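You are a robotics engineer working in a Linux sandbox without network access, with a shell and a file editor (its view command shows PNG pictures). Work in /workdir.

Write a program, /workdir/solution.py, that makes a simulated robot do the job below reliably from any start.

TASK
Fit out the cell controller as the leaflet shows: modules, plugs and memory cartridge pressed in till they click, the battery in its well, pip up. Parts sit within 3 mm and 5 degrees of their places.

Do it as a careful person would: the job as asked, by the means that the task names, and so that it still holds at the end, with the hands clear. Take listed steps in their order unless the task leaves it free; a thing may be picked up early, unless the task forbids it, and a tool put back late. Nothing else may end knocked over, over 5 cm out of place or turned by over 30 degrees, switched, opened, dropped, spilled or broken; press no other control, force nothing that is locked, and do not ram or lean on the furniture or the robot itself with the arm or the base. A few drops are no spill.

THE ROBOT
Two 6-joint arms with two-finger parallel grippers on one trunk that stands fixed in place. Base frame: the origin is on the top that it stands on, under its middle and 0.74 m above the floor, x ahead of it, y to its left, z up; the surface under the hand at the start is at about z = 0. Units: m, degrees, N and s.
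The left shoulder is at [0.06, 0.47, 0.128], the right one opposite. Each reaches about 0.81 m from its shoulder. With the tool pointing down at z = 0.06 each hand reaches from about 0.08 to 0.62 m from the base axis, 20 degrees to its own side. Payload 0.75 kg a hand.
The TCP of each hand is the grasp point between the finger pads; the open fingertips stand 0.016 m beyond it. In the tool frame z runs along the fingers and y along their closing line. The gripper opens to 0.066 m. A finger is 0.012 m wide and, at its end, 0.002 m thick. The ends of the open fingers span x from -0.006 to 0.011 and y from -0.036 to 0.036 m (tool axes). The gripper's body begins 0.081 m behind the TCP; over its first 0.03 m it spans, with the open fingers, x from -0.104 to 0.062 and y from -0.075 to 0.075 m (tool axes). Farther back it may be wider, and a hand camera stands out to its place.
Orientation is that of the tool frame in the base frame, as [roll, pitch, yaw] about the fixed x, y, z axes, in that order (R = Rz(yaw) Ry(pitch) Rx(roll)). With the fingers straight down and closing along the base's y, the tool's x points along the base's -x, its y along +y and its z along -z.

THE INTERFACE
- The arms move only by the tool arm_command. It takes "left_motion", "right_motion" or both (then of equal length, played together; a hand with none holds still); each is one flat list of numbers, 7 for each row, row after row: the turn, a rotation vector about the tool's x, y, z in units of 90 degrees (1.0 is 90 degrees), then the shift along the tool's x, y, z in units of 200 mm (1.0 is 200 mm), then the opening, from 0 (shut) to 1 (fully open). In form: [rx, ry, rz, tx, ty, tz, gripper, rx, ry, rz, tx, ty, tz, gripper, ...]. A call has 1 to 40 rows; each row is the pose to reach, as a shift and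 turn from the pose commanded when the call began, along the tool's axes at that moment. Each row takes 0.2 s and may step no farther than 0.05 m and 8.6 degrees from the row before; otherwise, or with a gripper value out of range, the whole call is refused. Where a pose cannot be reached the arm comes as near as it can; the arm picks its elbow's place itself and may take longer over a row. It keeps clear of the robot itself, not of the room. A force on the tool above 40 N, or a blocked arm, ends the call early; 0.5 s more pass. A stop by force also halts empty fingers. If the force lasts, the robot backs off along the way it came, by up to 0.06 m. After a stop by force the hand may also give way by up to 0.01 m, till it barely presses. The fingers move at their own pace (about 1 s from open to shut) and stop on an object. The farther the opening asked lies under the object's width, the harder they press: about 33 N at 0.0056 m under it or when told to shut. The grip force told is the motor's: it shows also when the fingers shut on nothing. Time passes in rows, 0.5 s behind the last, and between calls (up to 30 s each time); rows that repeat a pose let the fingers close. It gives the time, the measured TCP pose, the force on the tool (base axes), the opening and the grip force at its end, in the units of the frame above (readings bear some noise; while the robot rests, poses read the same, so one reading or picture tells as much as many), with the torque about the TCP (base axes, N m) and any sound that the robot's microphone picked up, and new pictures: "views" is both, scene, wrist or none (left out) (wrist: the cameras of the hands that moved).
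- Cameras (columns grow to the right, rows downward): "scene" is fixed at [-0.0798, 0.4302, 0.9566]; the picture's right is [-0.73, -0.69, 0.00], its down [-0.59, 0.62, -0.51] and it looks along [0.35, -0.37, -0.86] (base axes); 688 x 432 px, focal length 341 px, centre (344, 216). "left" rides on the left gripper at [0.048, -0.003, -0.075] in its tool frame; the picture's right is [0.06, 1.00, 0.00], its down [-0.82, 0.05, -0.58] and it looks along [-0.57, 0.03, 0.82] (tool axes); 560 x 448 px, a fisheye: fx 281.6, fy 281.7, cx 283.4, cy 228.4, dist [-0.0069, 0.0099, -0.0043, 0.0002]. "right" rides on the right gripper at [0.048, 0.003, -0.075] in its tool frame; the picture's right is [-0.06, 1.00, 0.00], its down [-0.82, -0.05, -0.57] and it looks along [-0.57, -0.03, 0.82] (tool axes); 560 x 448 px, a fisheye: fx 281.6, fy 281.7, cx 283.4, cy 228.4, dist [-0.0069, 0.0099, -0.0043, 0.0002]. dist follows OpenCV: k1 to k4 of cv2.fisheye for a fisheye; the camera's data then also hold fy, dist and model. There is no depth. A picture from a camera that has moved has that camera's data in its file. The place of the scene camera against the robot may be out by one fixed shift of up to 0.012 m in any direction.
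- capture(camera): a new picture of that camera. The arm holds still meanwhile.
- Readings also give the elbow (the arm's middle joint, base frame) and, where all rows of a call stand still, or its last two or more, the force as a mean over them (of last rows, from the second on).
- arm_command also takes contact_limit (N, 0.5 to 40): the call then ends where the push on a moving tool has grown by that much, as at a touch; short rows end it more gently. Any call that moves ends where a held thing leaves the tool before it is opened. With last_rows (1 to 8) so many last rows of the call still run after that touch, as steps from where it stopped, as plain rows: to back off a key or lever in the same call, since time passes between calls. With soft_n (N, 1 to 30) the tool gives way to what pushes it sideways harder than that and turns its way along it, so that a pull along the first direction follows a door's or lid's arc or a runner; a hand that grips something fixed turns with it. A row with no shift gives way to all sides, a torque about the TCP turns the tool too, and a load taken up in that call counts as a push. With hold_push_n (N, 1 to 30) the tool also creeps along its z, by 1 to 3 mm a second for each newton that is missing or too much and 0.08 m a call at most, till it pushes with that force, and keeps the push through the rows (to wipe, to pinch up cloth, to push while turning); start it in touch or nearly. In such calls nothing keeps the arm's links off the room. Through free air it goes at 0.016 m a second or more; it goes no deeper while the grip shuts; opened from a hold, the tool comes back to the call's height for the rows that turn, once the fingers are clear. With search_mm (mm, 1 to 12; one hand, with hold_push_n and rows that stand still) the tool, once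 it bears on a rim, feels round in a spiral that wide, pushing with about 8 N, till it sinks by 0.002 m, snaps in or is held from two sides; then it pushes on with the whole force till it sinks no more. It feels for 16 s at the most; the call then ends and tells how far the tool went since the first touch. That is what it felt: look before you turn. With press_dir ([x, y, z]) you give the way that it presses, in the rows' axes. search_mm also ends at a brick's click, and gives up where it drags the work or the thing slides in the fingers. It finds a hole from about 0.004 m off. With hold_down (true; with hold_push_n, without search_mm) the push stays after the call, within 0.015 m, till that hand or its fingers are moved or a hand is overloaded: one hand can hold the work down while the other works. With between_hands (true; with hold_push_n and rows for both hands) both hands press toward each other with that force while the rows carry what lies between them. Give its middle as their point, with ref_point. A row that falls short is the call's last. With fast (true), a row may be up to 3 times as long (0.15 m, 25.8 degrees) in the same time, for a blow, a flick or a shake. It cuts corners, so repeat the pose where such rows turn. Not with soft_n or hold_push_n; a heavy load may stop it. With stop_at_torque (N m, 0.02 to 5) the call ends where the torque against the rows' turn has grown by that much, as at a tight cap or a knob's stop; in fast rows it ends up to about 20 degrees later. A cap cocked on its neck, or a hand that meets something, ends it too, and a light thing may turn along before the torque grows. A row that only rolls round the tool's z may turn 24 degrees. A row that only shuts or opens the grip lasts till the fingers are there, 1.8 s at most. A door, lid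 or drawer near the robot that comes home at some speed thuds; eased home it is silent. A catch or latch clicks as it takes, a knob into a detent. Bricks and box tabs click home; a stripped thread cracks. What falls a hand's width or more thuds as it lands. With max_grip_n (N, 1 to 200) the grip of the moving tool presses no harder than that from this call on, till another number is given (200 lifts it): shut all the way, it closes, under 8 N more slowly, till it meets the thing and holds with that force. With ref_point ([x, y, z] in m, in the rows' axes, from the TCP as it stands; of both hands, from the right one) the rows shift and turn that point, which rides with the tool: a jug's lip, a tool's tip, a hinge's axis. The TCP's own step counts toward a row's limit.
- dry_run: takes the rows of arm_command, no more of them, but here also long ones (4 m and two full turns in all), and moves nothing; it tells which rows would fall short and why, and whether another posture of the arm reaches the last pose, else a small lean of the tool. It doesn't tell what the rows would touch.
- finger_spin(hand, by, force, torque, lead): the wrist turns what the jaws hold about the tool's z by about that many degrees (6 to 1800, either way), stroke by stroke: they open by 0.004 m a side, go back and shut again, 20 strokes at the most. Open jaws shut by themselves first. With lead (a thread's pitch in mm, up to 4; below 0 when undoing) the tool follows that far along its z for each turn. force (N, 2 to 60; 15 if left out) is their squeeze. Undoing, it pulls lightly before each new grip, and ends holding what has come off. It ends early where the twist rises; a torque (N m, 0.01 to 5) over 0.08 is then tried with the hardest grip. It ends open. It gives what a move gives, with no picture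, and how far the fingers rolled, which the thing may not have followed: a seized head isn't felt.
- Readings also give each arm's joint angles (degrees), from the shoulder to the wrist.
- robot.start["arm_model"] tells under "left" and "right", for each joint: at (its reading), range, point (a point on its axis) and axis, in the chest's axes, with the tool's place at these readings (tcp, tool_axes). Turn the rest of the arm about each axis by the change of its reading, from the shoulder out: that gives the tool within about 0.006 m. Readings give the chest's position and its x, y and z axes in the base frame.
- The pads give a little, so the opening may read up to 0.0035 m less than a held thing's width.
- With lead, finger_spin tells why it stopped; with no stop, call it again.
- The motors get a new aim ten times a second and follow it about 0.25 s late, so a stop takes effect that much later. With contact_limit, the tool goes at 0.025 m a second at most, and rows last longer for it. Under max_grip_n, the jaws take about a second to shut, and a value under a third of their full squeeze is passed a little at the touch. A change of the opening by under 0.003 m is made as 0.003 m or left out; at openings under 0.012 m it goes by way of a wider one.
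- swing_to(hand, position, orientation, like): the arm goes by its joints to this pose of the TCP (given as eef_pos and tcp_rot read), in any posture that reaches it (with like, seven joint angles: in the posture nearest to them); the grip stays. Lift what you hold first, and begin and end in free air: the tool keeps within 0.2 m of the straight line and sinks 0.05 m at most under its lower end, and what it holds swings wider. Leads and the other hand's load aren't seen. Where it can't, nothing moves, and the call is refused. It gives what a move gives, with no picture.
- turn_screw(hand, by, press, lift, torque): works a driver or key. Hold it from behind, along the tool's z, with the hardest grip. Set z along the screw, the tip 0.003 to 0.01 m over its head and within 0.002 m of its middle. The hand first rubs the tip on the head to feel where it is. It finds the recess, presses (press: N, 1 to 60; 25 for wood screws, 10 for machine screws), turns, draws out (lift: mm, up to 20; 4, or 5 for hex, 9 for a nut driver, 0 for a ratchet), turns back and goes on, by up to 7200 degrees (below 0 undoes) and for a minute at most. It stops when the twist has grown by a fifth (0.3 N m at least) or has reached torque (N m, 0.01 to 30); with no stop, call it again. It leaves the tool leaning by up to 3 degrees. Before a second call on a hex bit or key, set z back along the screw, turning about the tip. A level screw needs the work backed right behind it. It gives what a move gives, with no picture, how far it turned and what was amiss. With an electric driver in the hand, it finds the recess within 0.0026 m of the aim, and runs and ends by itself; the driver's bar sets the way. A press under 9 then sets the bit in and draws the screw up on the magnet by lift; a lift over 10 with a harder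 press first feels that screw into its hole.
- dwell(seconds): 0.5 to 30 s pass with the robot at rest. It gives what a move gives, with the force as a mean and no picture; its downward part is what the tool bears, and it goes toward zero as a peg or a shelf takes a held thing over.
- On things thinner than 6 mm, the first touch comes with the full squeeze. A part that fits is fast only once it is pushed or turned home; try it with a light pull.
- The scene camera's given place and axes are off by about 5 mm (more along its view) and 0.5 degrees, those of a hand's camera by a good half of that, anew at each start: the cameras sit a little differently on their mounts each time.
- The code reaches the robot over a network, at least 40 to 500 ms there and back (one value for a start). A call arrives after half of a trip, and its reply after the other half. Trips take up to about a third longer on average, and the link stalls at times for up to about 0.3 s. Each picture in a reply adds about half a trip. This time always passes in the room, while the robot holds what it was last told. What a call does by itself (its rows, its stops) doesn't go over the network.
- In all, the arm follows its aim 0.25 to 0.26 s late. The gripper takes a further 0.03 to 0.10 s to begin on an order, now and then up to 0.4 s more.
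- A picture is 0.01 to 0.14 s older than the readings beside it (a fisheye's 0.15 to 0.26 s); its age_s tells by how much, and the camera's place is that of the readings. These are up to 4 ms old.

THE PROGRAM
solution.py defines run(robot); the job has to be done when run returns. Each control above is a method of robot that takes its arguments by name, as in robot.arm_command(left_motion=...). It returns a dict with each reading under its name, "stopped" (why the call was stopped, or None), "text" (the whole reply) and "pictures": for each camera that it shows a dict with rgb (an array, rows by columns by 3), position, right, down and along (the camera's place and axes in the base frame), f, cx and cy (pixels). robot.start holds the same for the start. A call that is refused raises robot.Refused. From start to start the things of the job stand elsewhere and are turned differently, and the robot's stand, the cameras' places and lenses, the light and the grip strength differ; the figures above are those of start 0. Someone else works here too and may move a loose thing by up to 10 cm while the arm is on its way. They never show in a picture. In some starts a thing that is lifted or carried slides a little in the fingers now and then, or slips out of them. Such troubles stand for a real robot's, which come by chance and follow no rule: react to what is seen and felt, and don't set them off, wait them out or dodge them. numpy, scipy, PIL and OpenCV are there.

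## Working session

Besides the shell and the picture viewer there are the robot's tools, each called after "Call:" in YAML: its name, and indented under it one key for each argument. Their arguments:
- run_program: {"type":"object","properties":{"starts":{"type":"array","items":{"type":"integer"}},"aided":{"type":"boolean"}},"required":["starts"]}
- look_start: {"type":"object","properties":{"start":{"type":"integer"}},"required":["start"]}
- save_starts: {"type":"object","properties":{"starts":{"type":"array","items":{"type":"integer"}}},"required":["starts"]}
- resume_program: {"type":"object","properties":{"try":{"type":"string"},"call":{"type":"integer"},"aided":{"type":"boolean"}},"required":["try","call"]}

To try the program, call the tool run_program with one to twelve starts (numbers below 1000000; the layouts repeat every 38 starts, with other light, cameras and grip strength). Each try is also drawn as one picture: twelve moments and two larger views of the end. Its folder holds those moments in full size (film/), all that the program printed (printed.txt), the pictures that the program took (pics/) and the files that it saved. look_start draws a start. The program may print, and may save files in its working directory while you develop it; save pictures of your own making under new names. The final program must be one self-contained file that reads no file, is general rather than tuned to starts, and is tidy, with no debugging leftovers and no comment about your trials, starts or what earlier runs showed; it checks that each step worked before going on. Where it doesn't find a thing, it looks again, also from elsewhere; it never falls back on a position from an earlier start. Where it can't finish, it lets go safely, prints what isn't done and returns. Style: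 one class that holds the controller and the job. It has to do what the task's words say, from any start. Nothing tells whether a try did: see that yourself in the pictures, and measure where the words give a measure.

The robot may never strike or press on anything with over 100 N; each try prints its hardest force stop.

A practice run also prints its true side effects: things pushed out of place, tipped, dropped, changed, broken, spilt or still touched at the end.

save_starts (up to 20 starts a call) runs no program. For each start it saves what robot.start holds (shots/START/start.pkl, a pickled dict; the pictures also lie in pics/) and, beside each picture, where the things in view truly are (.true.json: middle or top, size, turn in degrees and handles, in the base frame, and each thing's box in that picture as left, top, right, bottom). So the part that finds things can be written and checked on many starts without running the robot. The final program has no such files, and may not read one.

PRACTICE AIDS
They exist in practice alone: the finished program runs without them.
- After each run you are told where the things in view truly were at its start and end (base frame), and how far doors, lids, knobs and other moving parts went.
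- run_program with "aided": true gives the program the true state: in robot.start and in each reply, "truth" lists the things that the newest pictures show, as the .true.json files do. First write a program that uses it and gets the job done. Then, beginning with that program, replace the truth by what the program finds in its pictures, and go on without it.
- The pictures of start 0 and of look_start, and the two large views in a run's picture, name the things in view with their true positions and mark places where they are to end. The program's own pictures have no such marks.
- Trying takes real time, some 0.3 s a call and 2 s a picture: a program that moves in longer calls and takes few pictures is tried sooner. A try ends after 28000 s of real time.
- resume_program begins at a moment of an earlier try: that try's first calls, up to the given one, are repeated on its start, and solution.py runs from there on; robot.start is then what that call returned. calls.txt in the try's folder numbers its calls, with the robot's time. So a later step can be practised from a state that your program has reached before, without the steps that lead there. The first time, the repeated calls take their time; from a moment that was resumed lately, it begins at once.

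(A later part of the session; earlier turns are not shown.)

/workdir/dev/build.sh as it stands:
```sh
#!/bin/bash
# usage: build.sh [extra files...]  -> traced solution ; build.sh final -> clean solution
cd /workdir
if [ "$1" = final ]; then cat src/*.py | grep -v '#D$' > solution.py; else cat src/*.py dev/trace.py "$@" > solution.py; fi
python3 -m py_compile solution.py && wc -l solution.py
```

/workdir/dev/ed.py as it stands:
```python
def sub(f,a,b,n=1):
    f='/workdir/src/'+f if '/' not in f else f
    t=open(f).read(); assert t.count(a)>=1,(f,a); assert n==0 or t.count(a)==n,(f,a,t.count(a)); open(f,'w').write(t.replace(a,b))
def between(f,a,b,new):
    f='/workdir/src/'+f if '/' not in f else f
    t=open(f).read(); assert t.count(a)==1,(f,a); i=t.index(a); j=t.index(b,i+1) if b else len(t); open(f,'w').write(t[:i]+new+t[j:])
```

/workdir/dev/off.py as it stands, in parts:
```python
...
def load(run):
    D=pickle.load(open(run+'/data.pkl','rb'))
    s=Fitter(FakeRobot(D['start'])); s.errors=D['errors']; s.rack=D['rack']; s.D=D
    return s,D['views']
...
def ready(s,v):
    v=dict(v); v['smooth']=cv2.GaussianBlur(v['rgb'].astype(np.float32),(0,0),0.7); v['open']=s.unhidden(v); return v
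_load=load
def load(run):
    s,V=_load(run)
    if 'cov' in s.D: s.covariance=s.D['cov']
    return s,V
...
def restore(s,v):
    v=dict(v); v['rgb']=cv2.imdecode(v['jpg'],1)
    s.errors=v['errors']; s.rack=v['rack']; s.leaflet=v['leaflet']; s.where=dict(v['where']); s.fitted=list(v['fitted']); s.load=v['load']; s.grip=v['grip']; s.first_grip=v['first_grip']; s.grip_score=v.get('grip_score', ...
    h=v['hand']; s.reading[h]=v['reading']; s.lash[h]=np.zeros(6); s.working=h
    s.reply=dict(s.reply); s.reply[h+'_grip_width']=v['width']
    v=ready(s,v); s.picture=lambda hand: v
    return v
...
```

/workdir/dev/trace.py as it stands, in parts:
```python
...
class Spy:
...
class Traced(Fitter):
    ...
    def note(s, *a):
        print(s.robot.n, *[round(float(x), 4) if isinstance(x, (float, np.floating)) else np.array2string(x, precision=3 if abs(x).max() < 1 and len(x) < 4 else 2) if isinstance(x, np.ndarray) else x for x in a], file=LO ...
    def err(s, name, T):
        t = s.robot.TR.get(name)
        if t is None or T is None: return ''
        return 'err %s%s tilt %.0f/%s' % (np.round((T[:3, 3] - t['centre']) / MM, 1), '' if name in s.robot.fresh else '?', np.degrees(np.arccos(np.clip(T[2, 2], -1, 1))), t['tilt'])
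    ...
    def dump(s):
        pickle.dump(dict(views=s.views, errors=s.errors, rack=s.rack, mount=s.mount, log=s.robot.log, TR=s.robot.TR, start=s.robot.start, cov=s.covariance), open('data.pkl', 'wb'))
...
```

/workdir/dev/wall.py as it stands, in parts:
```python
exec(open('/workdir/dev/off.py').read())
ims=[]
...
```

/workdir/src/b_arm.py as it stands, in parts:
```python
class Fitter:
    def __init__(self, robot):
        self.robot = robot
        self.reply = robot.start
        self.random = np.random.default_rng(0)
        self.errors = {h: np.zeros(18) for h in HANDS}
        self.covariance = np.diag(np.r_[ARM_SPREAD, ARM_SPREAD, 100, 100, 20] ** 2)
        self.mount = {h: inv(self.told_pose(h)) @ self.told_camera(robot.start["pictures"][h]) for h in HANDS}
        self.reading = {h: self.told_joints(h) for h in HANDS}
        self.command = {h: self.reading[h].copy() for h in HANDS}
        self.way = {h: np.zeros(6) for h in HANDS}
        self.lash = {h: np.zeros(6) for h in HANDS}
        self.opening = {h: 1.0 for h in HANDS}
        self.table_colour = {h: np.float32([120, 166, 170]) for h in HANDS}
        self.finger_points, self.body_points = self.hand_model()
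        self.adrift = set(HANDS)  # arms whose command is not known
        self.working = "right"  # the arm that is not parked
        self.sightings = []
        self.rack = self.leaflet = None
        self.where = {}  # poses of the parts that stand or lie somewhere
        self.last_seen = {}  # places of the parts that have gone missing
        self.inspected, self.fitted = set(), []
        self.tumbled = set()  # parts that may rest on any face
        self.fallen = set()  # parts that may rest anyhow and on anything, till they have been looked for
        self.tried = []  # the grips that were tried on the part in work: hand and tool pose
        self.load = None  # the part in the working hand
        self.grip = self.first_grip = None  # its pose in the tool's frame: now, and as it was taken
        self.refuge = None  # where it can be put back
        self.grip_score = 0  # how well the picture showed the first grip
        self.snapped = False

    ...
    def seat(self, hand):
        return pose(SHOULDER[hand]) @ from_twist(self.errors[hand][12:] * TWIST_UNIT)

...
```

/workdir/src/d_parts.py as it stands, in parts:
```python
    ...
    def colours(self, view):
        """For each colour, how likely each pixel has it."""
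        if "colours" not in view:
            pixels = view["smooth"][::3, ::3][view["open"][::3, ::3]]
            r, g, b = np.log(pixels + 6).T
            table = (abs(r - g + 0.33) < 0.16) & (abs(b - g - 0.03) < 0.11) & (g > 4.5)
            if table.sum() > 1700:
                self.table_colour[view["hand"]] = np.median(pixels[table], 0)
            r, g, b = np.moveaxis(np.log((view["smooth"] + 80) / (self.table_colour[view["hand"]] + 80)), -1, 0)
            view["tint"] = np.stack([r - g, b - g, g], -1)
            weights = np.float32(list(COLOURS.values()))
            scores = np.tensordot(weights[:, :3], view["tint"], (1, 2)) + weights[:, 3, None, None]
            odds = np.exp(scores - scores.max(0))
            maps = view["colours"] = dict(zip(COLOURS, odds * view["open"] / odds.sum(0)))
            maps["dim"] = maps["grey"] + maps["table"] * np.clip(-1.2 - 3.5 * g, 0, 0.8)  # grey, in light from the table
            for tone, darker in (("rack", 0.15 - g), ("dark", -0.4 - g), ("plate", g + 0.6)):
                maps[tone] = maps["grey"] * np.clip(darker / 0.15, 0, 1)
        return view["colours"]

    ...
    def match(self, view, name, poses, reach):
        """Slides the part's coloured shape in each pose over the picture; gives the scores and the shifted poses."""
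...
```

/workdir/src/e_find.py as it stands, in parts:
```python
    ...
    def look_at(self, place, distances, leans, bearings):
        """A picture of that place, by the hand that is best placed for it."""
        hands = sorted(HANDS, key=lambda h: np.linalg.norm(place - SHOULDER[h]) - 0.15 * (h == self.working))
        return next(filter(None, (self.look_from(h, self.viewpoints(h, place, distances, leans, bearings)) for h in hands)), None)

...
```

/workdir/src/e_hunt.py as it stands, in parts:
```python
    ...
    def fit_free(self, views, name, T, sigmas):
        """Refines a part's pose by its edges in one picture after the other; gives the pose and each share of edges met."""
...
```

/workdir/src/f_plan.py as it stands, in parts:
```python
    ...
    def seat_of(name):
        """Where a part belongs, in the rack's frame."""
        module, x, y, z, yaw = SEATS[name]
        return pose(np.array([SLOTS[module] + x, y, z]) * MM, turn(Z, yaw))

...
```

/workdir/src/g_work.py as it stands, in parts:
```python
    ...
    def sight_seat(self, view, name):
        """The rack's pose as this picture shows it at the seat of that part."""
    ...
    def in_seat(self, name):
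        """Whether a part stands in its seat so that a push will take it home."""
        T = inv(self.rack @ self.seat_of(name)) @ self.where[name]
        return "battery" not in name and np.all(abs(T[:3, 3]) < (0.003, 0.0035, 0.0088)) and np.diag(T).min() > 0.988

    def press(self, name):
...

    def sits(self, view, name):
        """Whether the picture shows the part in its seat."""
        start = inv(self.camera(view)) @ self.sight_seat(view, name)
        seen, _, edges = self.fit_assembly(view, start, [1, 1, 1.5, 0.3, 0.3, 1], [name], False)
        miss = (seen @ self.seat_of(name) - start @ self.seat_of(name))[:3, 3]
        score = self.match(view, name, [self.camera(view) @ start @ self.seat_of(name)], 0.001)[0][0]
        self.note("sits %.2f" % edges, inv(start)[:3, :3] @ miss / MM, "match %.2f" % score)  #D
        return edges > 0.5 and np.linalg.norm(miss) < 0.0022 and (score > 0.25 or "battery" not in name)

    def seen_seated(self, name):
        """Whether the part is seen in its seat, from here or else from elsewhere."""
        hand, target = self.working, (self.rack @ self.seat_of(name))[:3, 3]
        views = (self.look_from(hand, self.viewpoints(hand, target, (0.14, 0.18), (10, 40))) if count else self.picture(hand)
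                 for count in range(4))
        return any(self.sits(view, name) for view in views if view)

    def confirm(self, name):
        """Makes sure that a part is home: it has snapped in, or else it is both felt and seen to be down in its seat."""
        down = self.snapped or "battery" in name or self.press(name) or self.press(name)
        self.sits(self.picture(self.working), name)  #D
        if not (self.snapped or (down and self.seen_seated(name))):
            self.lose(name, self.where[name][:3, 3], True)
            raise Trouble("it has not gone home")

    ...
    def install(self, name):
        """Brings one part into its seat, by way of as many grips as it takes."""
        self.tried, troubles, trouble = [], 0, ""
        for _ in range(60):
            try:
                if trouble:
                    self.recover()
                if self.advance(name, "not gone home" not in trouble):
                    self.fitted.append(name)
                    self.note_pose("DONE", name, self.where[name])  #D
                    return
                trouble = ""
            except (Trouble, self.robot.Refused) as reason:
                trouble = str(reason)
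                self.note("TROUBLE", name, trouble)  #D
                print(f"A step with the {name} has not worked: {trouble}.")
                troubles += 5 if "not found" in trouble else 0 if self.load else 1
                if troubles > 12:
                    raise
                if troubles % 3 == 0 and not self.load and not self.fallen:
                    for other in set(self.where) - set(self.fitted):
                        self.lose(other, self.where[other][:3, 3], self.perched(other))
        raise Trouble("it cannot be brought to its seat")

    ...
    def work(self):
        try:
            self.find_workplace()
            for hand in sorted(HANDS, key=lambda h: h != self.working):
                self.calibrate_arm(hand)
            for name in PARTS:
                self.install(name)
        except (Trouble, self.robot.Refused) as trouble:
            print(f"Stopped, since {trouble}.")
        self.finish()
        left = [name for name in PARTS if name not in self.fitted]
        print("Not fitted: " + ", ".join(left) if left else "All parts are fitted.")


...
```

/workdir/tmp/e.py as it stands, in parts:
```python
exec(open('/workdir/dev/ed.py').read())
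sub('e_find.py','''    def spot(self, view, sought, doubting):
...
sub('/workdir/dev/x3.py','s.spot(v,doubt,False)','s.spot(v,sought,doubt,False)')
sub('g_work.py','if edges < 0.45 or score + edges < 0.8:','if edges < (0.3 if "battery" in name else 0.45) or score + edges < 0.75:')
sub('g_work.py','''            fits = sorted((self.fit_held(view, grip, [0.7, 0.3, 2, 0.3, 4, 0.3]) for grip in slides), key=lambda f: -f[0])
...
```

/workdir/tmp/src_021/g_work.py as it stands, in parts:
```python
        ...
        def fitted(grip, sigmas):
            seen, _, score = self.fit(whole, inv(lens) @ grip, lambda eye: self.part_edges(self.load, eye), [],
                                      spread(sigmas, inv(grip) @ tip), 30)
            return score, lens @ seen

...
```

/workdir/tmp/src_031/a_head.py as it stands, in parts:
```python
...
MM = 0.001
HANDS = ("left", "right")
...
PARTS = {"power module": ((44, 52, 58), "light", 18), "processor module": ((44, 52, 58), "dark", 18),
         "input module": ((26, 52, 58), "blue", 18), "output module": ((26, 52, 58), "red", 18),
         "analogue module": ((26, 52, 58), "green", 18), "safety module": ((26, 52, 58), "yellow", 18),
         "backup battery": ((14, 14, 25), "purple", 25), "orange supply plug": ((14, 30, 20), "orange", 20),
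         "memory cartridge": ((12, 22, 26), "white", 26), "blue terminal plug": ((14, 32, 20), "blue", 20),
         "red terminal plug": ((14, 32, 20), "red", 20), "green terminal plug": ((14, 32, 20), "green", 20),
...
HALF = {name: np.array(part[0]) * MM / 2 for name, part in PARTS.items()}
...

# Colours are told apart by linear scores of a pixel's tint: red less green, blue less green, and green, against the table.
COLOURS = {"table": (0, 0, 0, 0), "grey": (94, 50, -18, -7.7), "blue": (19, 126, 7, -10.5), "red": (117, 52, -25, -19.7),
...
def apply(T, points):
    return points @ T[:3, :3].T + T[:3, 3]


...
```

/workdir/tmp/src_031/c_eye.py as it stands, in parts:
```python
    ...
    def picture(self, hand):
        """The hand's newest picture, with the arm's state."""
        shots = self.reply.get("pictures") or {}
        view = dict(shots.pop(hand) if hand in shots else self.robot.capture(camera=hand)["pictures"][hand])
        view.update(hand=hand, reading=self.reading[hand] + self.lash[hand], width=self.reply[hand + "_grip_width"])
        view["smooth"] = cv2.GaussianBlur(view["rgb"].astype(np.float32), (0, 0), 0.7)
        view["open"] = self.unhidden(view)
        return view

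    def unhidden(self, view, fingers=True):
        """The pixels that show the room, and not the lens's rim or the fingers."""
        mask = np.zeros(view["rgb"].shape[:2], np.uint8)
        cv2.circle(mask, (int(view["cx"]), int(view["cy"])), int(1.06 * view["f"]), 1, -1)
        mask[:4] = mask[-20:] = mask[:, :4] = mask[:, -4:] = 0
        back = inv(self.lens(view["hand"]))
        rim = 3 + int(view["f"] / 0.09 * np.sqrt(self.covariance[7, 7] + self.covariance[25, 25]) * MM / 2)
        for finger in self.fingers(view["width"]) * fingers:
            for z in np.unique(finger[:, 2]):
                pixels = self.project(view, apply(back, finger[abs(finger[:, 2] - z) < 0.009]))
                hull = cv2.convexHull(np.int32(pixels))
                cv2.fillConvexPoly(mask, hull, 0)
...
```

```bash
cd /workdir; python3 - <<'E'
exec(open('/workdir/dev/ed.py').read())
sub('a_head.py','''# Colours are told apart''','''TABLE_COLOUR = np.float32([114, 157, 162])  # each picture is scaled so that the table has this colour
# Colours are told apart''')
sub('a_head.py','{h: np.float32([120, 166, 170]) for h in HANDS}','{h: TABLE_COLOUR for h in HANDS}  # as each camera last showed it')
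sub('c_eye.py','''        view["smooth"] = cv2.GaussianBlur(view["rgb"].astype(np.float32), (0, 0), 0.7)
        view["open"] = self.unhidden(view)
        return view
''','''        view["open"] = self.unhidden(view)
        view["smooth"] = self.balanced(view)
        return view

    def balanced(self, view):
        """The picture, smoothed, with the camera's exposure and colour cast evened out on the table."""
        smooth = cv2.GaussianBlur(view["rgb"].astype(np.float32), (0, 0), 0.7)
        pixels = smooth[::3, ::3][view["open"][::3, ::3]]
        r, g, b = np.log(pixels + 6).T
        table = (abs(r - g + 0.32) < 0.16) & (abs(b - g - 0.03) < 0.12) & (g > np.percentile(g, 90) - 0.8)
        if table.sum() > 1700:
            self.table_colour[view["hand"]] = np.median(pixels[table], 0)
        return smooth * (TABLE_COLOUR / self.table_colour[view["hand"]])
''')
between('d_parts.py','''            pixels = view["smooth"][::3, ::3]''','''            view["tint"]''','''            r, g, b = np.moveaxis(np.log((view["smooth"] + 80) / (TABLE_COLOUR + 80)), -1, 0)
''')
sub('/workdir/dev/off.py',"v=dict(v); v['smooth']=cv2.GaussianBlur(v['rgb'].astype(np.float32),(0,0),0.7); v['open']=s.unhidden(v); return v","v=dict(v); v['open']=s.unhidden(v); v['smooth']=s.balanced(v); return v")
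E
cat > dev/z1.py <<'E'
exec(open('/workdir/dev/off.py').read())
import collections
# sits: old vs top-measuring free fit, on the confirm pictures
R=collections.defaultdict(list)
for run in sorted(glob.glob('runs/030*')+glob.glob('runs/031*')):
    s,V=load(run)
    for i,v in enumerate(V):
        if v['tag'] not in('confirm','<genexpr>') or v['load']: continue
        name=[n for n in PARTS if n not in v['fitted']][0]
        if name not in v['where']: continue
        w=restore(s,v); t=v['truth'][name]
        try: seat=s.sight_seat(w,name)@s.seat_of(name)
        except Trouble: print('no rack',run,v['n']); continue
        T,e=s.fit_free([w,w],name,seat,[1,1,1.5,3,3,1]); miss=(apply(T,HALF[name]*Z)-apply(seat,HALF[name]*Z))/MM
        m=s.match(w,name,[seat],0.001)[0][0]
        dz=(t['centre'][2]-seat[2,3])/MM
        R[name.split()[-1]].append((abs(dz)<1.6,s.sits(w,name),e[-1],np.linalg.norm(miss),np.hypot(*miss[:2]),m,np.degrees(np.arccos(min(1,T[2,2])))))
for k,r in R.items():
    r=np.array(r,float); ok=r[:,0]>0
    print(k,ok.sum(),'old pass',r[ok,1].mean()); print(np.percentile(r[ok,2:],[0,5,50,95,100],axis=0).T); print(' not seated',r[~ok,1:])
E
export OMP_NUM_THREADS=1 OPENBLAS_NUM_THREADS=1; time python3 dev/z1.py
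```

```text
module 120 old pass 0.9916666666666667
[[0.531 0.6   0.763 0.824 0.862]
 [0.056 0.356 0.766 1.424 4.761]
 [0.052 0.164 0.497 1.238 4.761]
 [0.02  0.089 0.237 0.429 0.454]
 [0.034 0.154 0.541 1.805 4.263]]
 not seated [[1.    0.663 4.844 3.656 0.01  6.213]]
battery 36 old pass 1.0
[[0.605 0.632 0.721 0.766 0.789]
 [1.051 1.19  1.822 2.714 2.746]
 [0.636 0.74  1.156 1.818 2.042]
 [0.315 0.325 0.367 0.406 0.41 ]
 [0.165 0.272 1.307 2.526 3.459]]
 not seated [[1.    0.674 1.615 1.445 0.375 2.419]
 [1.    0.728 1.917 0.87  0.406 1.04 ]
 [1.    0.774 2.315 1.377 0.376 1.451]
 [1.    0.645 2.934 1.832 0.409 1.452]]
plug 97 old pass 0.979381443298969
[[0.325 0.59  0.754 0.822 0.842]
 [0.049 0.177 1.32  2.123 2.327]
 [0.035 0.058 0.496 0.906 1.458]
 [0.168 0.173 0.221 0.442 0.459]
 [0.341 0.622 1.589 3.845 5.785]]
 not seated [[1.    0.687 1.33  0.826 0.208 1.287]
 [1.    0.791 1.1   0.684 0.22  1.309]
 [1.    0.772 1.068 0.5   0.223 1.711]
 [1.    0.705 0.905 0.817 0.208 1.819]
 [1.    0.693 2.099 0.969 0.211 3.567]
 [1.    0.817 2.158 1.115 0.43  2.685]]
cartridge 20 old pass 1.0
[[0.908 0.914 0.935 0.956 0.969]
 [0.238 0.321 0.724 1.115 1.186]
 [0.118 0.13  0.362 0.723 1.039]
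 [0.109 0.114 0.143 0.216 0.23 ]
 [0.082 0.144 1.346 2.474 2.532]]
 not seated []Traceback (most recent call last):
  File "<stdin>", line 4, in <module>
  File "<string>", line 3, in sub
AssertionError: ('/workdir/src/a_head.py', '{h: np.float32([120, 166, 170]) for h in HANDS}')

real	1m49.037s
user	1m46.037s
sys	0m1.998s
```

```bash
cd /workdir; python3 - <<'E'
exec(open('/workdir/dev/ed.py').read())
sub('b_arm.py','{h: np.float32([120, 166, 170]) for h in HANDS}','{h: TABLE_COLOUR for h in HANDS}  # as each camera last showed it')
sub('c_eye.py','''        view["smooth"] = cv2.GaussianBlur(view["rgb"].astype(np.float32), (0, 0), 0.7)
        view["open"] = self.unhidden(view)
        return view
''','''        view["open"] = self.unhidden(view)
        view["smooth"] = self.balanced(view)
        return view

    def balanced(self, view):
        """The picture, smoothed, with the camera's exposure and colour cast evened out on the table."""
        smooth = cv2.GaussianBlur(view["rgb"].astype(np.float32), (0, 0), 0.7)
        pixels = smooth[::3, ::3][view["open"][::3, ::3]]
        r, g, b = np.log(pixels + 6).T
        table = (abs(r - g + 0.32) < 0.16) & (abs(b - g - 0.03) < 0.12) & (g > np.percentile(g, 90) - 0.8)
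        if table.sum() > 1700:
            self.table_colour[view["hand"]] = np.median(pixels[table], 0)
        return smooth * (TABLE_COLOUR / self.table_colour[view["hand"]])
''')
between('d_parts.py','''            pixels = view["smooth"][::3, ::3]''','''            view["tint"]''','''            r, g, b = np.moveaxis(np.log((view["smooth"] + 80) / (TABLE_COLOUR + 80)), -1, 0)
''')
sub('/workdir/dev/off.py',"v=dict(v); v['smooth']=cv2.GaussianBlur(v['rgb'].astype(np.float32),(0,0),0.7); v['open']=s.unhidden(v); return v","v=dict(v); v['open']=s.unhidden(v); v['smooth']=s.balanced(v); return v")
between('g_work.py','    def sits(self','    def confirm(self','''    def sits(self, view, name):
        """Whether the picture shows the part down and upright in its seat."""
        seat = self.sight_seat(view, name) @ self.seat_of(name)
        T, edges = self.fit_free([view, view], name, seat, [1, 1, 1.5, 3, 3, 1])
        colour = self.match(view, name, [seat], 0.001)[0][0]
        self.note("sits %.2f" % edges[-1], (T - seat)[:3, 3] / MM, "tilt %.1f match %.2f" % (np.degrees(np.arccos(min(1, T[:3, 2] @ seat[:3, 2]))), colour), self.err(name, T))  #D
        placed = np.linalg.norm((T - seat)[:3, 3]) < 0.0027 and T[:3, 2] @ seat[:3, 2] > np.cos(np.radians(5))
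        return placed and edges[-1] > 0.5 and (colour > 0.2 or "battery" not in name)

    def seen_seated(self, name):
        """Whether the part is seen in its seat from two sides."""
        target, agreeing = (self.rack @ self.seat_of(name))[:3, 3], 0
        for bearing in range(0, 700, 100):
            view = self.look_at(target, (0.14, 0.18), (10, 40), (bearing - 50, bearing + 50))
            agreeing += view is not None and self.sits(view, name)
            if agreeing == 2:
                return True
        return False

''')
sub('g_work.py','''        self.sits(self.picture(self.working), name)  #D
''','')
sub('g_work.py','''        """Whether a part stands in its seat so that a push will take it home."""
        T = inv(self.rack @ self.seat_of(name)) @ self.where[name]
        return "battery" not in name and np.all(abs(T[:3, 3]) < (0.003, 0.0035, 0.0088)) and np.diag(T).min() > 0.988
''','''        """Whether a part stands in its seat so that it needs no more than a push."""
        T = inv(self.rack @ self.seat_of(name)) @ self.where[name]
        aligned = T[2, 2] if "battery" in name else np.diag(T).min()
        return np.all(abs(T[:3, 3]) < (0.003, 0.0035, 0.0088)) and aligned > 0.988
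''')
sub('g_work.py','''        self.tried, troubles, trouble = [], 0, ""
''','''        self.tried, troubles, trouble = [], 0, ""
        self.fitted = [other for other in self.fitted if other != name]
''')
sub('g_work.py','''                self.install(name)
''','''                self.install(name)
                if name in ("memory cartridge", "yellow terminal plug"):
                    self.install("backup battery")  # it stands loose, so a jolt may have upset it since
''')
E
grep -n "TABLE_COLOUR\|table_colour" src/*.py
cat > dev/sixviews.py <<'E'

class Six(Traced):
    def seen_seated(s, name):
        target = (s.rack @ s.seat_of(name))[:3, 3]; out = []
        for bearing in range(0, 500, 100):
            view = s.look_at(target, (0.14, 0.18), (10, 40), (bearing - 50, bearing + 50))
            out.append(view is not None and s.sits(view, name))
        s.note('SEEN', name, [int(o) for o in out])
        return sum(out) > 1
def run(robot):
    s = Six(Spy(robot))
    try: s.work()
    except Exception: s.note(traceback.format_exc()); print('exception')
    finally: s.note('END t=%.0f cpu=%.0f' % (s.robot.t, time.process_time())); s.dump()
E
dev/build.sh dev/sixviews.py
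```

```text
src/a_head.py:56:TABLE_COLOUR = np.float32([114, 157, 162])  # each picture is scaled so that the table has this colour
src/b_arm.py:14:        self.table_colour = {h: TABLE_COLOUR for h in HANDS}  # as each camera last showed it
src/c_eye.py:19:            self.table_colour[view["hand"]] = np.median(pixels[table], 0)
src/c_eye.py:20:        return smooth * (TABLE_COLOUR / self.table_colour[view["hand"]])
src/d_parts.py:6:            r, g, b = np.moveaxis(np.log((view["smooth"] + 80) / (TABLE_COLOUR + 80)), -1, 0)
2007 solution.py
```

Call:
run_program:
  starts: [310,311,243,1006]
  aided: true

```text
start 310: the program ran to its end; ended at 1771 s after 780 calls; force stops 1, the hardest at 42 N; side effects: none; picture: runs/040_start310/film.png
truly, at the start (base frame, m): backup battery middle [0.152, 0.271, 0.013], turned 20.0 degrees; power module middle [0.221, 0.402, 0.022], turned -61.0 degrees; processor module middle [0.071, 0.286, 0.022], turned -12.0 degrees; input module middle [0.31, 0.434, 0.013], turned -75.0 degrees; output module middle [0.119, -0.28, 0.013], turned 67.0 degrees; analogue module middle [0.001, -0.128, 0.013], turned 157.0 degrees; safety module middle [0.265, 0.027, 0.013], turned 157.0 degrees; blue terminal plug middle [0.273, -0.142, 0.007], turned 117.0 degrees; red terminal plug middle [0.212, -0.231, 0.007], turned -65.0 degrees; green terminal plug middle [0.306, -0.212, 0.007], turned 19.0 degrees; yellow terminal plug middle [0.159, -0.137, 0.007], turned -140.0 degrees; orange supply plug middle [0.142, 0.34, 0.007], turned -138.0 degrees; memory cartridge middle [0.274, 0.205, 0.006], turned -8.0 degrees; leaflet middle [0.457, 0.168, 0.133], turned -95.0 degrees
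truly, at the end (base frame, m): backup battery middle [0.138, 0.108, 0.075], turned 37.0 degrees; power module middle [0.145, 0.166, 0.041], turned -90.0 degrees; processor module middle [0.145, 0.118, 0.041], turned -90.0 degrees; input module middle [0.145, 0.077, 0.041], turned -90.0 degrees; output module middle [0.145, 0.046, 0.041], turned -90.0 degrees; analogue module middle [0.145, 0.015, 0.041], turned -90.0 degrees; safety module middle [0.145, -0.016, 0.041], turned -90.0 degrees; blue terminal plug middle [0.139, 0.078, 0.072], turned -90.0 degrees; red terminal plug middle [0.139, 0.046, 0.072], turned -89.0 degrees; green terminal plug middle [0.139, 0.015, 0.072], turned -90.0 degrees; yellow terminal plug middle [0.139, -0.016, 0.072], turned -90.0 degrees; orange supply plug middle [0.137, 0.166, 0.072], turned -90.0 degrees; memory cartridge middle [0.138, 0.128, 0.075], turned -90.0 degrees; leaflet middle [0.457, 0.168, 0.133], turned -95.0 degrees
A step with the backup battery has not worked: it has not gone home.
A step with the backup battery has not worked: it has not gone home.
All parts are fitted.

start 311: the program ran to its end; ended at 1566 s after 610 calls; force stops 0; side effects: none; picture: runs/040_start311/film.png
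truly, at the start (base frame, m): backup battery middle [0.439, 0.298, 0.013], turned -90.0 degrees; power module middle [0.415, 0.119, 0.022], turned -12.0 degrees; processor module middle [0.177, 0.29, 0.022], turned 52.0 degrees; input module middle [0.255, 0.469, 0.013], turned 174.0 degrees; output module middle [0.366, -0.235, 0.013], turned 102.0 degrees; analogue module middle [0.269, -0.185, 0.013], turned -96.0 degrees; safety module middle [0.119, -0.299, 0.013], turned -100.0 degrees; blue terminal plug middle [0.396, -0.388, 0.007], turned -102.0 degrees; red terminal plug middle [0.419, -0.061, 0.007], turned -137.0 degrees; green terminal plug middle [0.091, -0.14, 0.007], turned 28.0 degrees; yellow terminal plug middle [0.164, 0.032, 0.007], turned -127.0 degrees; orange supply plug middle [0.29, 0.274, 0.007], turned -148.0 degrees; memory cartridge middle [0.103, 0.139, 0.006], turned 22.0 degrees; leaflet middle [0.612, 0.053, 0.133], turned -80.0 degrees
truly, at the end (base frame, m): backup battery middle [0.288, 0.057, 0.075], turned 88.0 degrees; power module middle [0.295, 0.117, 0.041], turned -90.0 degrees; processor module middle [0.295, 0.068, 0.041], turned -90.0 degrees; input module middle [0.295, 0.028, 0.041], turned -90.0 degrees; output module middle [0.295, -0.003, 0.041], turned -90.0 degrees; analogue module middle [0.295, -0.034, 0.041], turned -90.0 degrees; safety module middle [0.295, -0.066, 0.041], turned -90.0 degrees; blue terminal plug middle [0.289, 0.028, 0.072], turned -90.0 degrees; red terminal plug middle [0.289, -0.003, 0.072], turned -90.0 degrees; green terminal plug middle [0.289, -0.034, 0.072], turned -90.0 degrees; yellow terminal plug middle [0.289, -0.066, 0.072], turned -90.0 degrees; orange supply plug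 middle [0.287, 0.117, 0.072], turned -90.0 degrees; memory cartridge middle [0.288, 0.077, 0.075], turned -90.0 degrees
All parts are fitted.

start 243: the program ran to its end; ended at 1482 s after 706 calls; force stops 1, the hardest at 43 N; side effects: none; picture: runs/040_start243/film.png
truly, at the start (base frame, m): backup battery middle [0.219, 0.321, 0.013], turned -116.0 degrees; power module middle [0.388, 0.368, 0.022], turned 161.0 degrees; processor module middle [0.178, 0.083, 0.022], turned -12.0 degrees; input module middle [0.44, 0.185, 0.013], turned -16.0 degrees; output module middle [0.306, -0.498, 0.013], turned -134.0 degrees; analogue module middle [0.364, -0.387, 0.013], turned -104.0 degrees; safety module middle [0.399, -0.205, 0.013], turned 32.0 degrees; blue terminal plug middle [0.172, -0.38, 0.007], turned -66.0 degrees; red terminal plug middle [0.163, -0.213, 0.007], turned -4.0 degrees; green terminal plug middle [0.271, -0.392, 0.007], turned -112.0 degrees; yellow terminal plug middle [0.446, -0.34, 0.007], turned -134.0 degrees; orange supply plug middle [0.333, 0.124, 0.007], turned 177.0 degrees; memory cartridge middle [0.417, 0.089, 0.006], turned 172.0 degrees; leaflet middle [0.616, -0.113, 0.133], turned -101.0 degrees
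truly, at the end (base frame, m): backup battery middle [0.288, -0.043, 0.075], turned -110.0 degrees; power module middle [0.295, 0.017, 0.041], turned -90.0 degrees; processor module middle [0.295, -0.032, 0.041], turned -90.0 degrees; input module middle [0.295, -0.072, 0.041], turned -90.0 degrees; output module middle [0.295, -0.103, 0.041], turned -90.0 degrees; analogue module middle [0.295, -0.134, 0.041], turned -90.0 degrees; safety module middle [0.295, -0.165, 0.041], turned -90.0 degrees; blue terminal plug middle [0.289, -0.072, 0.072], turned -90.0 degrees; red terminal plug middle [0.289, -0.103, 0.072], turned -90.0 degrees; green terminal plug middle [0.289, -0.134, 0.072], turned -90.0 degrees; yellow terminal plug middle [0.289, -0.165, 0.072], turned -90.0 degrees; orange supply plug middle [0.287, 0.017, 0.072], turned -90.0 degrees; memory cartridge middle [0.288, -0.022, 0.076], turned -90.0 degrees
A step with the backup battery has not worked: it has not gone home.
All parts are fitted.

start 1006: the program ran to its end; ended at 2230 s after 946 calls; force stops 0; side effects: none; picture: runs/040_start1006/film.png
truly, at the start (base frame, m): backup battery middle [0.179, -0.066, 0.013], turned -7.0 degrees; power module middle [0.382, 0.254, 0.022], turned 28.0 degrees; processor module middle [0.391, 0.11, 0.022], turned -135.0 degrees; input module middle [0.266, 0.277, 0.013], turned -158.0 degrees; output module middle [0.059, -0.276, 0.013], turned 73.0 degrees; analogue module middle [0.14, -0.157, 0.013], turned -172.0 degrees; safety module middle [0.384, -0.159, 0.013], turned -172.0 degrees; blue terminal plug middle [0.418, -0.24, 0.007], turned 96.0 degrees; red terminal plug middle [0.383, -0.291, 0.007], turned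 -115.0 degrees; green terminal plug middle [0.298, -0.311, 0.007], turned -114.0 degrees; yellow terminal plug middle [0.195, 0.122, 0.007], turned -8.0 degrees; orange supply plug middle [0.307, 0.349, 0.007], turned -25.0 degrees; memory cartridge middle [0.15, 0.35, 0.006], turned -153.0 degrees; leaflet middle [0.62, 0.036, 0.133], turned -101.0 degrees
truly, at the end (base frame, m): backup battery middle [0.288, 0.057, 0.075], turned -166.0 degrees; power module middle [0.295, 0.116, 0.041], turned -90.0 degrees; processor module middle [0.295, 0.068, 0.041], turned -90.0 degrees; input module middle [0.295, 0.027, 0.041], turned -90.0 degrees; output module middle [0.295, -0.004, 0.041], turned -90.0 degrees; analogue module middle [0.295, -0.034, 0.041], turned -90.0 degrees; safety module middle [0.295, -0.066, 0.041], turned -90.0 degrees; blue terminal plug middle [0.289, 0.027, 0.072], turned -90.0 degrees; red terminal plug middle [0.289, -0.004, 0.072], turned -90.0 degrees; green terminal plug middle [0.289, -0.034, 0.072], turned -90.0 degrees; yellow terminal plug middle [0.289, -0.066, 0.072], turned -90.0 degrees; orange supply plug middle [0.287, 0.116, 0.072], turned -90.0 degrees; memory cartridge middle [0.288, 0.078, 0.075], turned -90.0 degrees
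A step with the backup battery has not worked: it has not gone home.
A step with the backup battery has not worked: it has not gone home.
A step with the backup battery has not worked: the grip has missed.
A step with the backup battery has not worked: it has not gone home.
A step with the backup battery has not worked: it has not gone home.
A step with the backup battery has not worked: it has not gone home.
All parts are fitted.
```

```bash
cd /workdir; for d in runs/040*; do echo == $d; grep -h " sits \|SEEN\|TROUBLE\|!!" $d/log.txt | grep -v "heard: snap" | cut -c1-130 | head -34; done
```

```text
== runs/040_start1006
342 sits 0.44 [ 0.6  -0.42 -1.35] tilt 2.9 match 0.21 err [-2.4 -2.  -1. ] tilt 3/0
344 sits 0.50 [-1.28  0.94 -0.78] tilt 3.8 match 0.28 err [-4.1 -0.6 -0.3] tilt 4/0
346 sits 0.57 [-0.3   0.45 -1.07] tilt 2.7 match 0.17 err [-3.4 -1.1 -0.9] tilt 3/0
348 sits 0.83 [-0.88  0.78  1.62] tilt 0.7 match 0.35 err [-3.2 -0.8  2.2] tilt 1/0
350 sits 0.76 [-0.911  0.35   0.185] tilt 1.7 match 0.34 err [-3.7 -1.1  0.8] tilt 2/0
350 SEEN backup battery [0, 0, 0, 1, 1]
439 sits 0.35 [ 0.64 -1.4  -0.62] tilt 4.7 match 0.17 err [-2.2 -2.2 -0. ] tilt 5/0
441 sits 0.48 [-0.87  1.05 -0.48] tilt 2.0 match 0.18 err [-3.3  0.1  0. ] tilt 2/0
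443 sits 0.48 [ 0.004  0.165 -0.908] tilt 2.0 match 0.20 err [-3.4 -1.1 -0.3] tilt 2/0
445 sits 0.64 [-1.44  0.48 -0.03] tilt 2.4 match 0.13 err [-3.6 -0.   0.5] tilt 3/0
447 sits 0.57 [ 0.066  0.862 -0.312] tilt 4.7 match 0.21 err [-2.6  0.1 -0.1] tilt 5/0
447 SEEN backup battery [0, 0, 0, 0, 1]
447 TROUBLE backup battery it has not gone home
501 sits 0.46 [ 0.615  0.463 -0.449] tilt 3.8 match 0.03 err [-2.1 -1.8  0.1] tilt 4/0
503 sits 0.60 [ 0.42  0.27 -1.21] tilt 4.3 match 0.06 err [-2.5 -2.4 -0.7] tilt 4/0
505 sits 0.46 [-0.9  -0.52 -1.59] tilt 2.7 match 0.21 err [-4.6 -2.9 -1.1] tilt 3/0
507 sits 0.51 [-0.65  1.14 -1.28] tilt 2.5 match 0.12 err [-3.8 -0.9  0.1] tilt 3/0
509 sits 0.74 [0.037 0.951 0.701] tilt 0.2 match 0.34 err [-2.3 -1.5  1.2] tilt 0/0
509 SEEN backup battery [0, 0, 0, 0, 1]
509 TROUBLE backup battery it has not gone home
543 TROUBLE backup battery the grip has missed
573 sits 0.47 [-0.57 -0.32 -1.56] tilt 1.3 match 0.17 err [-3.6 -1.3 -0.9] tilt 2/0
575 sits 0.51 [ 0.52  0.36 -1.83] tilt 1.6 match 0.02 err [-2.7 -1.1 -0.7] tilt 1/0
577 sits 0.46 [ 0.45  1.03 -0.29] tilt 5.5 match 0.34 err [-2.5 -1.7 -1.1] tilt 5/0
579 sits 0.40 [-0.62 -1.18 -0.98] tilt 5.6 match 0.23 err [-3.3 -2.7 -0.1] tilt 6/0
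581 sits 0.45 [ 0.241 -0.475 -0.402] tilt 4.2 match 0.21 err [-2.5 -1.5  1.3] tilt 4/0
581 SEEN backup battery [0, 0, 0, 0, 0]
581 TROUBLE backup battery it has not gone home
630 sits 0.37 [-0.161  0.135 -0.193] tilt 2.6 match 0.19 err [-3.8 -0.9 -0.2] tilt 3/0
632 sits 0.58 [ 0.59 -0.31 -1.25] tilt 2.4 match 0.12 err [-2.1 -1.5 -0.5] tilt 2/0
634 sits 0.78 [ 0.38  0.93 -1.8 ] tilt 4.3 match 0.06 err [-2.7 -0.6 -1.3] tilt 4/0
636 sits 0.47 [ 0.62  1.27 -1.6 ] tilt 3.3 match 0.23 err [-2.4  0.2 -1. ] tilt 3/0
638 sits 0.33 [-0.14   0.04  -0.711] tilt 3.3 match 0.03 err [-2.8 -1.2  0.8] tilt 3/0
638 SEEN backup battery [0, 0, 0, 0, 0]
== runs/040_start243
337 sits 0.60 [-0.129  0.391  0.544] tilt 0.9 match 0.32 err [-3.1 -1.9 -0.1] tilt 1/0
339 sits 0.57 [1.76 1.67 0.1 ] tilt 3.2 match 0.21 err [-1.4 -0.7  0.3] tilt 3/0
341 sits 0.44 [ 0.1   0.56 -2.31] tilt 2.9 match 0.33 err [-2.1 -1.7 -2.3] tilt 2/0
343 sits 0.67 [-0.038  0.994 -0.811] tilt 3.4 match 0.32 err [-2.3 -1.7 -0.2] tilt 4/0
345 sits 0.49 [0.498 0.879 0.693] tilt 0.9 match 0.41 err [-2.6 -1.5  0.7] tilt 1/0
345 SEEN backup battery [1, 1, 0, 1, 0]
439    !! arm_command stops so far: 1, the hardest at 43 N | stopped in row 2 (right hand): the force on the tool passed its limit
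456 sits 0.60 [-0.78  1.1  -1.44] tilt 1.0 match 0.08 err [-2.4 -0.4 -0.5] tilt 1/0
458 sits 0.34 [-1.46 -0.13 -1.57] tilt 3.5 match 0.14 err [-4.1 -1.8 -1.1] tilt 4/0
460 sits 0.43 [ 1.27 -0.1  -1.29] tilt 3.5 match 0.26 err [-1.  -2.2 -0.5] tilt 3/0
462 sits 0.65 [-0.43  1.12 -0.68] tilt 1.2 match 0.01 err [-2.9 -1.2 -0.5] tilt 1/0
464 sits 0.45 [-0.454 -0.311  0.345] tilt 5.6 match 0.15 err [-3.1 -2.1  0.5] tilt 6/0
464 SEEN backup battery [0, 0, 0, 0, 0]
464 TROUBLE backup battery it has not gone home
514 sits 0.35 [-1.42  0.21 -0.97] tilt 2.6 match 0.33 err [-3.8 -0.6 -1.2] tilt 3/0
516 sits 0.53 [ 0.74  0.51 -1.56] tilt 3.0 match 0.19 err [-1.9 -0.5 -0.9] tilt 3/0
518 sits 0.64 [-0.13  -0.405 -0.735] tilt 3.2 match 0.34 err [-2.5 -1.5 -0.5] tilt 3/0
520 sits 0.61 [-0.651  0.537 -0.15 ] tilt 1.9 match 0.41 err [-2.9 -0.8 -0.2] tilt 2/0
522 sits 0.52 [-0.43  0.29 -1.11] tilt 2.1 match 0.28 err [-3.  -0.9 -1.4] tilt 2/0
522 SEEN backup battery [0, 0, 1, 1, 1]
696 sits 0.61 [ 0.19  -0.245  0.66 ] tilt 1.2 match 0.32 err [-2.1 -1.7  0.2] tilt 1/0
698 sits 0.58 [-0.4  -0.36 -1.24] tilt 3.7 match 0.02 err [-3.2 -2.3 -0.9] tilt 4/0
700 sits 0.51 [ 0.68 -0.11 -1.97] tilt 3.0 match 0.18 err [-2.1 -1.1 -1.5] tilt 2/0
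702 sits 0.62 [ 0.03 -0.07  1.51] tilt 2.2 match 0.39 err [-2.2 -0.7  1.2] tilt 3/0
704 sits 0.65 [0.35 0.49 2.04] tilt 2.4 match 0.34 err [-2.5 -0.8  2. ] tilt 3/0
704 SEEN backup battery [1, 0, 0, 1, 1]
== runs/040_start310
348 sits 0.44 [ 0.842 -0.679  0.178] tilt 4.4 match 0.17 err [ 2.4 -2.4 -0. ] tilt 5/1
350 sits 0.54 [-1.68  0.77 -0.89] tilt 2.2 match 0.17 err [ 0.6 -1.2 -0.6] tilt 2/1
352 sits 0.63 [ 0.5   0.37 -1.61] tilt 5.1 match 0.23 err [ 3.1 -2.1 -1.5] tilt 5/1
354 sits 0.60 [-1.27  0.18  1.09] tilt 0.3 match 0.37 err [ 1.6 -1.9  1.5] tilt 1/1
356 sits 0.61 [-0.391 -0.101 -0.283] tilt 1.4 match 0.03 err [ 1.9 -2.1  0.1] tilt 2/1
356 SEEN backup battery [0, 0, 0, 1, 0]
356 TROUBLE backup battery it has not gone home
405 sits 0.50 [-1.74  0.81 -0.47] tilt 2.8 match 0.26 err [ 0.8 -0.7 -0.6] tilt 3/1
407 sits 0.47 [-1.43  0.15 -1.08] tilt 1.0 match 0.27 err [ 0.8 -1.7 -1.1] tilt 1/1
409 sits 0.45 [-0.18 -0.75 -1.78] tilt 2.9 match 0.36 err [ 2.6 -2.7 -1.6] tilt 2/1
411 sits 0.73 [-0.09  -0.211  0.665] tilt 0.6 match 0.45 err [ 2.4 -2.1  0.8] tilt 0/1
413 sits 0.59 [-0.24  0.14 -2.46] tilt 0.5 match 0.17 err [ 1.6 -1.6 -2.5] tilt 0/1
413 SEEN backup battery [0, 0, 0, 1, 0]
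413 TROUBLE backup battery it has not gone home
464 sits 0.58 [ 0.207 -0.162 -0.901] tilt 3.0 match 0.08 err [ 2.7 -1.6 -0.9] tilt 2/0
466 sits 0.59 [-0.155 -0.284 -0.42 ] tilt 3.1 match 0.26 err [ 0.1 -1.1 -0.6] tilt 3/0
468 sits 0.53 [-1.17 -0.57 -0.77] tilt 2.5 match 0.29 err [ 1.3 -3.1 -0.6] tilt 3/0
470 sits 0.76 [0.39 0.27 1.41] tilt 2.0 match 0.42 err [ 1.8 -1.9  1.4] tilt 2/0
472 sits 0.47 [-0.321  0.498  0.235] tilt 1.9 match 0.33 err [ 1.7 -1.   0.3] tilt 2/0
472 SEEN backup battery [0, 1, 1, 1, 0]
571 sits 0.59 [ 0.145  0.302 -0.602] tilt 3.2 match 0.14 err [ 2.4 -2.4 -0.9] tilt 2/0
573 sits 0.75 [-0.44  0.24  1.43] tilt 2.1 match 0.34 err [ 1.1 -2.5  2. ] tilt 3/0
575 sits 0.43 [-1.05 -0.78 -0.34] tilt 3.8 match 0.22 err [ 0.6 -4.6 -0.1] tilt 5/0
577 sits 0.65 [0.22 0.41 1.17] tilt 0.9 match 0.35 err [ 2.5 -2.4  1.2] tilt 1/0
579 sits 0.60 [ 0.32   0.138 -0.543] tilt 2.9 match 0.27 err [ 2.2 -2.7 -0.4] tilt 2/0
579 SEEN backup battery [0, 1, 0, 1, 1]
620    !! arm_command stops so far: 1, the hardest at 42 N | stopped in row 2 (left hand): the force on the tool passed its limit 
770 sits 0.75 [-0.163  0.737 -0.61 ] tilt 0.9 match 0.22 err [-0.2 -1.4 -1.9] tilt 1/0
772 sits 0.59 [-0.157  0.704  0.023] tilt 0.3 match 0.22 err [ 0.4 -1.8 -0.5] tilt 0/0
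774 sits 0.48 [ 0.14 -0.63  1.  ] tilt 4.1 match 0.36 err [ 1.6 -3.5  2.3] tilt 4/0
776 sits 0.49 [-0.383 -0.669  0.396] tilt 5.2 match 0.31 err [ 2.6 -4.6  1.5] tilt 5/0
778 sits 0.50 [-0.97  0.53 -1.79] tilt 2.2 match 0.16 err [ 0.6 -2.3 -1.5] tilt 2/0
778 SEEN backup battery [1, 1, 0, 0, 0]
== runs/040_start311
328 sits 0.54 [-0.386  0.113 -0.001] tilt 0.6 match 0.25 err [ 4.1 -2.  -0.3] tilt 0/0
330 sits 0.41 [-0.31  1.01 -0.05] tilt 1.4 match 0.19 err [ 3.8 -1.9  0.2] tilt 1/0
332 sits 0.57 [-0.971 -0.431 -0.738] tilt 2.3 match 0.34 err [ 3.5 -2.7 -0.1] tilt 2/0
334 sits 0.48 [ 0.648 -0.276 -0.342] tilt 7.1 match 0.35 err [ 4.8 -3.1 -0.5] tilt 7/0
336 sits 0.61 [ 0.871 -0.749 -0.941] tilt 1.9 match 0.12 err [ 5.5 -3.1 -0.6] tilt 2/0
336 SEEN backup battery [1, 0, 1, 0, 0]
414 sits 0.61 [-1.07 -0.66 -0.16] tilt 4.9 match 0.30 err [ 3.4 -2.1 -0.5] tilt 5/0
416 sits 0.49 [ 0.239 -0.567 -0.974] tilt 3.3 match 0.21 err [ 4.3 -2.7 -0.8] tilt 4/0
418 sits 0.58 [-0.73 -0.8  -1.05] tilt 4.5 match 0.33 err [ 3.8 -3.2 -0.6] tilt 5/0
420 sits 0.49 [-1.99 -0.48 -1.35] tilt 0.4 match 0.38 err [ 3.  -2.1 -1. ] tilt 0/0
422 sits 0.65 [-0.198 -0.116 -0.462] tilt 1.6 match 0.30 err [ 3.8 -1.9 -1.1] tilt 2/0
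422 SEEN backup battery [1, 0, 1, 0, 1]
600 sits 0.68 [ 0.277 -0.144  0.336] tilt 0.8 match 0.41 err [ 6.  -2.6  0.4] tilt 1/0
602 sits 0.53 [-0.929 -0.719 -0.204] tilt 5.0 match 0.28 err [ 4.3 -2.6  0.3] tilt 5/0
604 sits 0.54 [ 0.45 -0.4  -1.19] tilt 3.7 match 0.14 err [ 5.6 -3.  -1. ] tilt 3/0
606 sits 0.55 [-0.58  2.08 -0.56] tilt 4.3 match 0.04 err [ 5.  -0.4  0.1] tilt 4/0
608 sits 0.60 [ 0.25  2.2  -0.23] tilt 1.5 match 0.15 err [ 4.1 -0.4  0. ] tilt 1/0
608 SEEN backup battery [1, 1, 0, 0, 0]
```

```bash
cd /workdir; grep -n "DONE" runs/040_start310/log.txt | cut -c1-60; cat > tmp/body.py <<'E'

def body(s):
    s.working = 'left'; s.fitted = list(PARTS)[:9]
    for n in s.fitted: s.where[n] = s.rack @ s.seat_of(n)
    name = 'backup battery'; target = s.where[name][:3, 3]
    s.fitted.remove(name)
    s.sits(s.picture('left'), name)
    for leans, far in (((0, 15), (0.115, 0.135)), ((15, 30), (0.115, 0.135)), ((10, 40), (0.14, 0.18))):
        for bearing in range(0, 720, 100):
            view = s.look_at(target, far, leans, (bearing - 50, bearing + 50))
            view is not None and s.sits(view, name)
E
python3 dev/mkres.py 040_start310 570 tmp/body.py
```

```text
86:99 DONE power module err [ 1.1 -1.8  0.2] tilt 0/0 t=253
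133:144 DONE processor module err [ 1.2 -1.8  0.2] tilt 0/1 
170:178 DONE input module err [ 1.2 -2.8  0.2] tilt 0/1 t=42
228:230 DONE output module err [ 1.3 -1.8  0.2] tilt 0/1 t=5
269:267 DONE analogue module err [ 1.3 -1.8  0.2] tilt 0/1 t
324:314 DONE safety module err [ 1.4 -1.8  0.2] tilt 0/1 t=7
518:472 DONE backup battery err [ 1.5 -2.6 -0. ] tilt 0/0 t=
571:521 DONE orange supply plug err [ 1.1 -1.8  0.2] tilt 0/
621:569 DONE memory cartridge err [ 1.4 -3.3  0.2] tilt 0/0 
634:579 DONE backup battery err [ 1.5 -3.6 -0. ] tilt 0/0 t=
691:640 DONE blue terminal plug err [ 1.1 -2.8  0.2] tilt 0/
737:684 DONE red terminal plug err [ 1.2 -1.8  0.2] tilt 0/1
777:720 DONE green terminal plug err [ 1.2 -1.8  0.2] tilt 0
827:767 DONE yellow terminal plug err [ 1.3 -1.8  0.2] tilt 
840:778 DONE backup battery err [ 1.5 -3.6 -0. ] tilt 0/0 t=
2019 solution.py
```

Call:
resume_program:
  try: "032_start310"
  call: 454
  aided: true

```text
start 310: the program ran to its end; ended at 1078 s after 49 calls; force stops 0; side effects: none; picture: runs/041_start310/film.png
truly, at the start (base frame, m): backup battery middle [0.152, 0.271, 0.013], turned 20.0 degrees; power module middle [0.221, 0.402, 0.022], turned -61.0 degrees; processor module middle [0.071, 0.286, 0.022], turned -12.0 degrees; input module middle [0.31, 0.434, 0.013], turned -75.0 degrees; output module middle [0.119, -0.28, 0.013], turned 67.0 degrees; analogue module middle [0.001, -0.128, 0.013], turned 157.0 degrees; safety module middle [0.265, 0.027, 0.013], turned 157.0 degrees; blue terminal plug middle [0.273, -0.142, 0.007], turned 117.0 degrees; red terminal plug middle [0.212, -0.231, 0.007], turned -65.0 degrees; green terminal plug middle [0.306, -0.212, 0.007], turned 19.0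 degrees; yellow terminal plug middle [0.159, -0.137, 0.007], turned -140.0 degrees; orange supply plug middle [0.142, 0.34, 0.007], turned -138.0 degrees; memory cartridge middle [0.274, 0.205, 0.006], turned -8.0 degrees; leaflet middle [0.457, 0.168, 0.133], turned -95.0 degrees
truly, at the end (base frame, m): backup battery middle [0.135, 0.108, 0.077], turned -8.0 degrees; power module middle [0.145, 0.166, 0.041], turned -90.0 degrees; processor module middle [0.145, 0.118, 0.041], turned -90.0 degrees; input module middle [0.145, 0.077, 0.041], turned -90.0 degrees; output module middle [0.145, 0.047, 0.041], turned -90.0 degrees; analogue module middle [0.145, 0.015, 0.041], turned -90.0 degrees; safety module middle [0.145, -0.016, 0.041], turned -90.0 degrees; blue terminal plug middle [0.273, -0.142, 0.007], turned 117.0 degrees; red terminal plug middle [0.212, -0.231, 0.007], turned -65.0 degrees; green terminal plug middle [0.306, -0.212, 0.007], turned 19.0 degrees; yellow terminal plug middle [0.159, -0.137, 0.007], turned -140.0 degrees; orange supply plug middle [0.137, 0.166, 0.072], turned -90.0 degrees; memory cartridge middle [0.137, 0.128, 0.076], turned -90.0 degrees; leaflet middle [0.457, 0.168, 0.133], turned -95.0 degrees
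```

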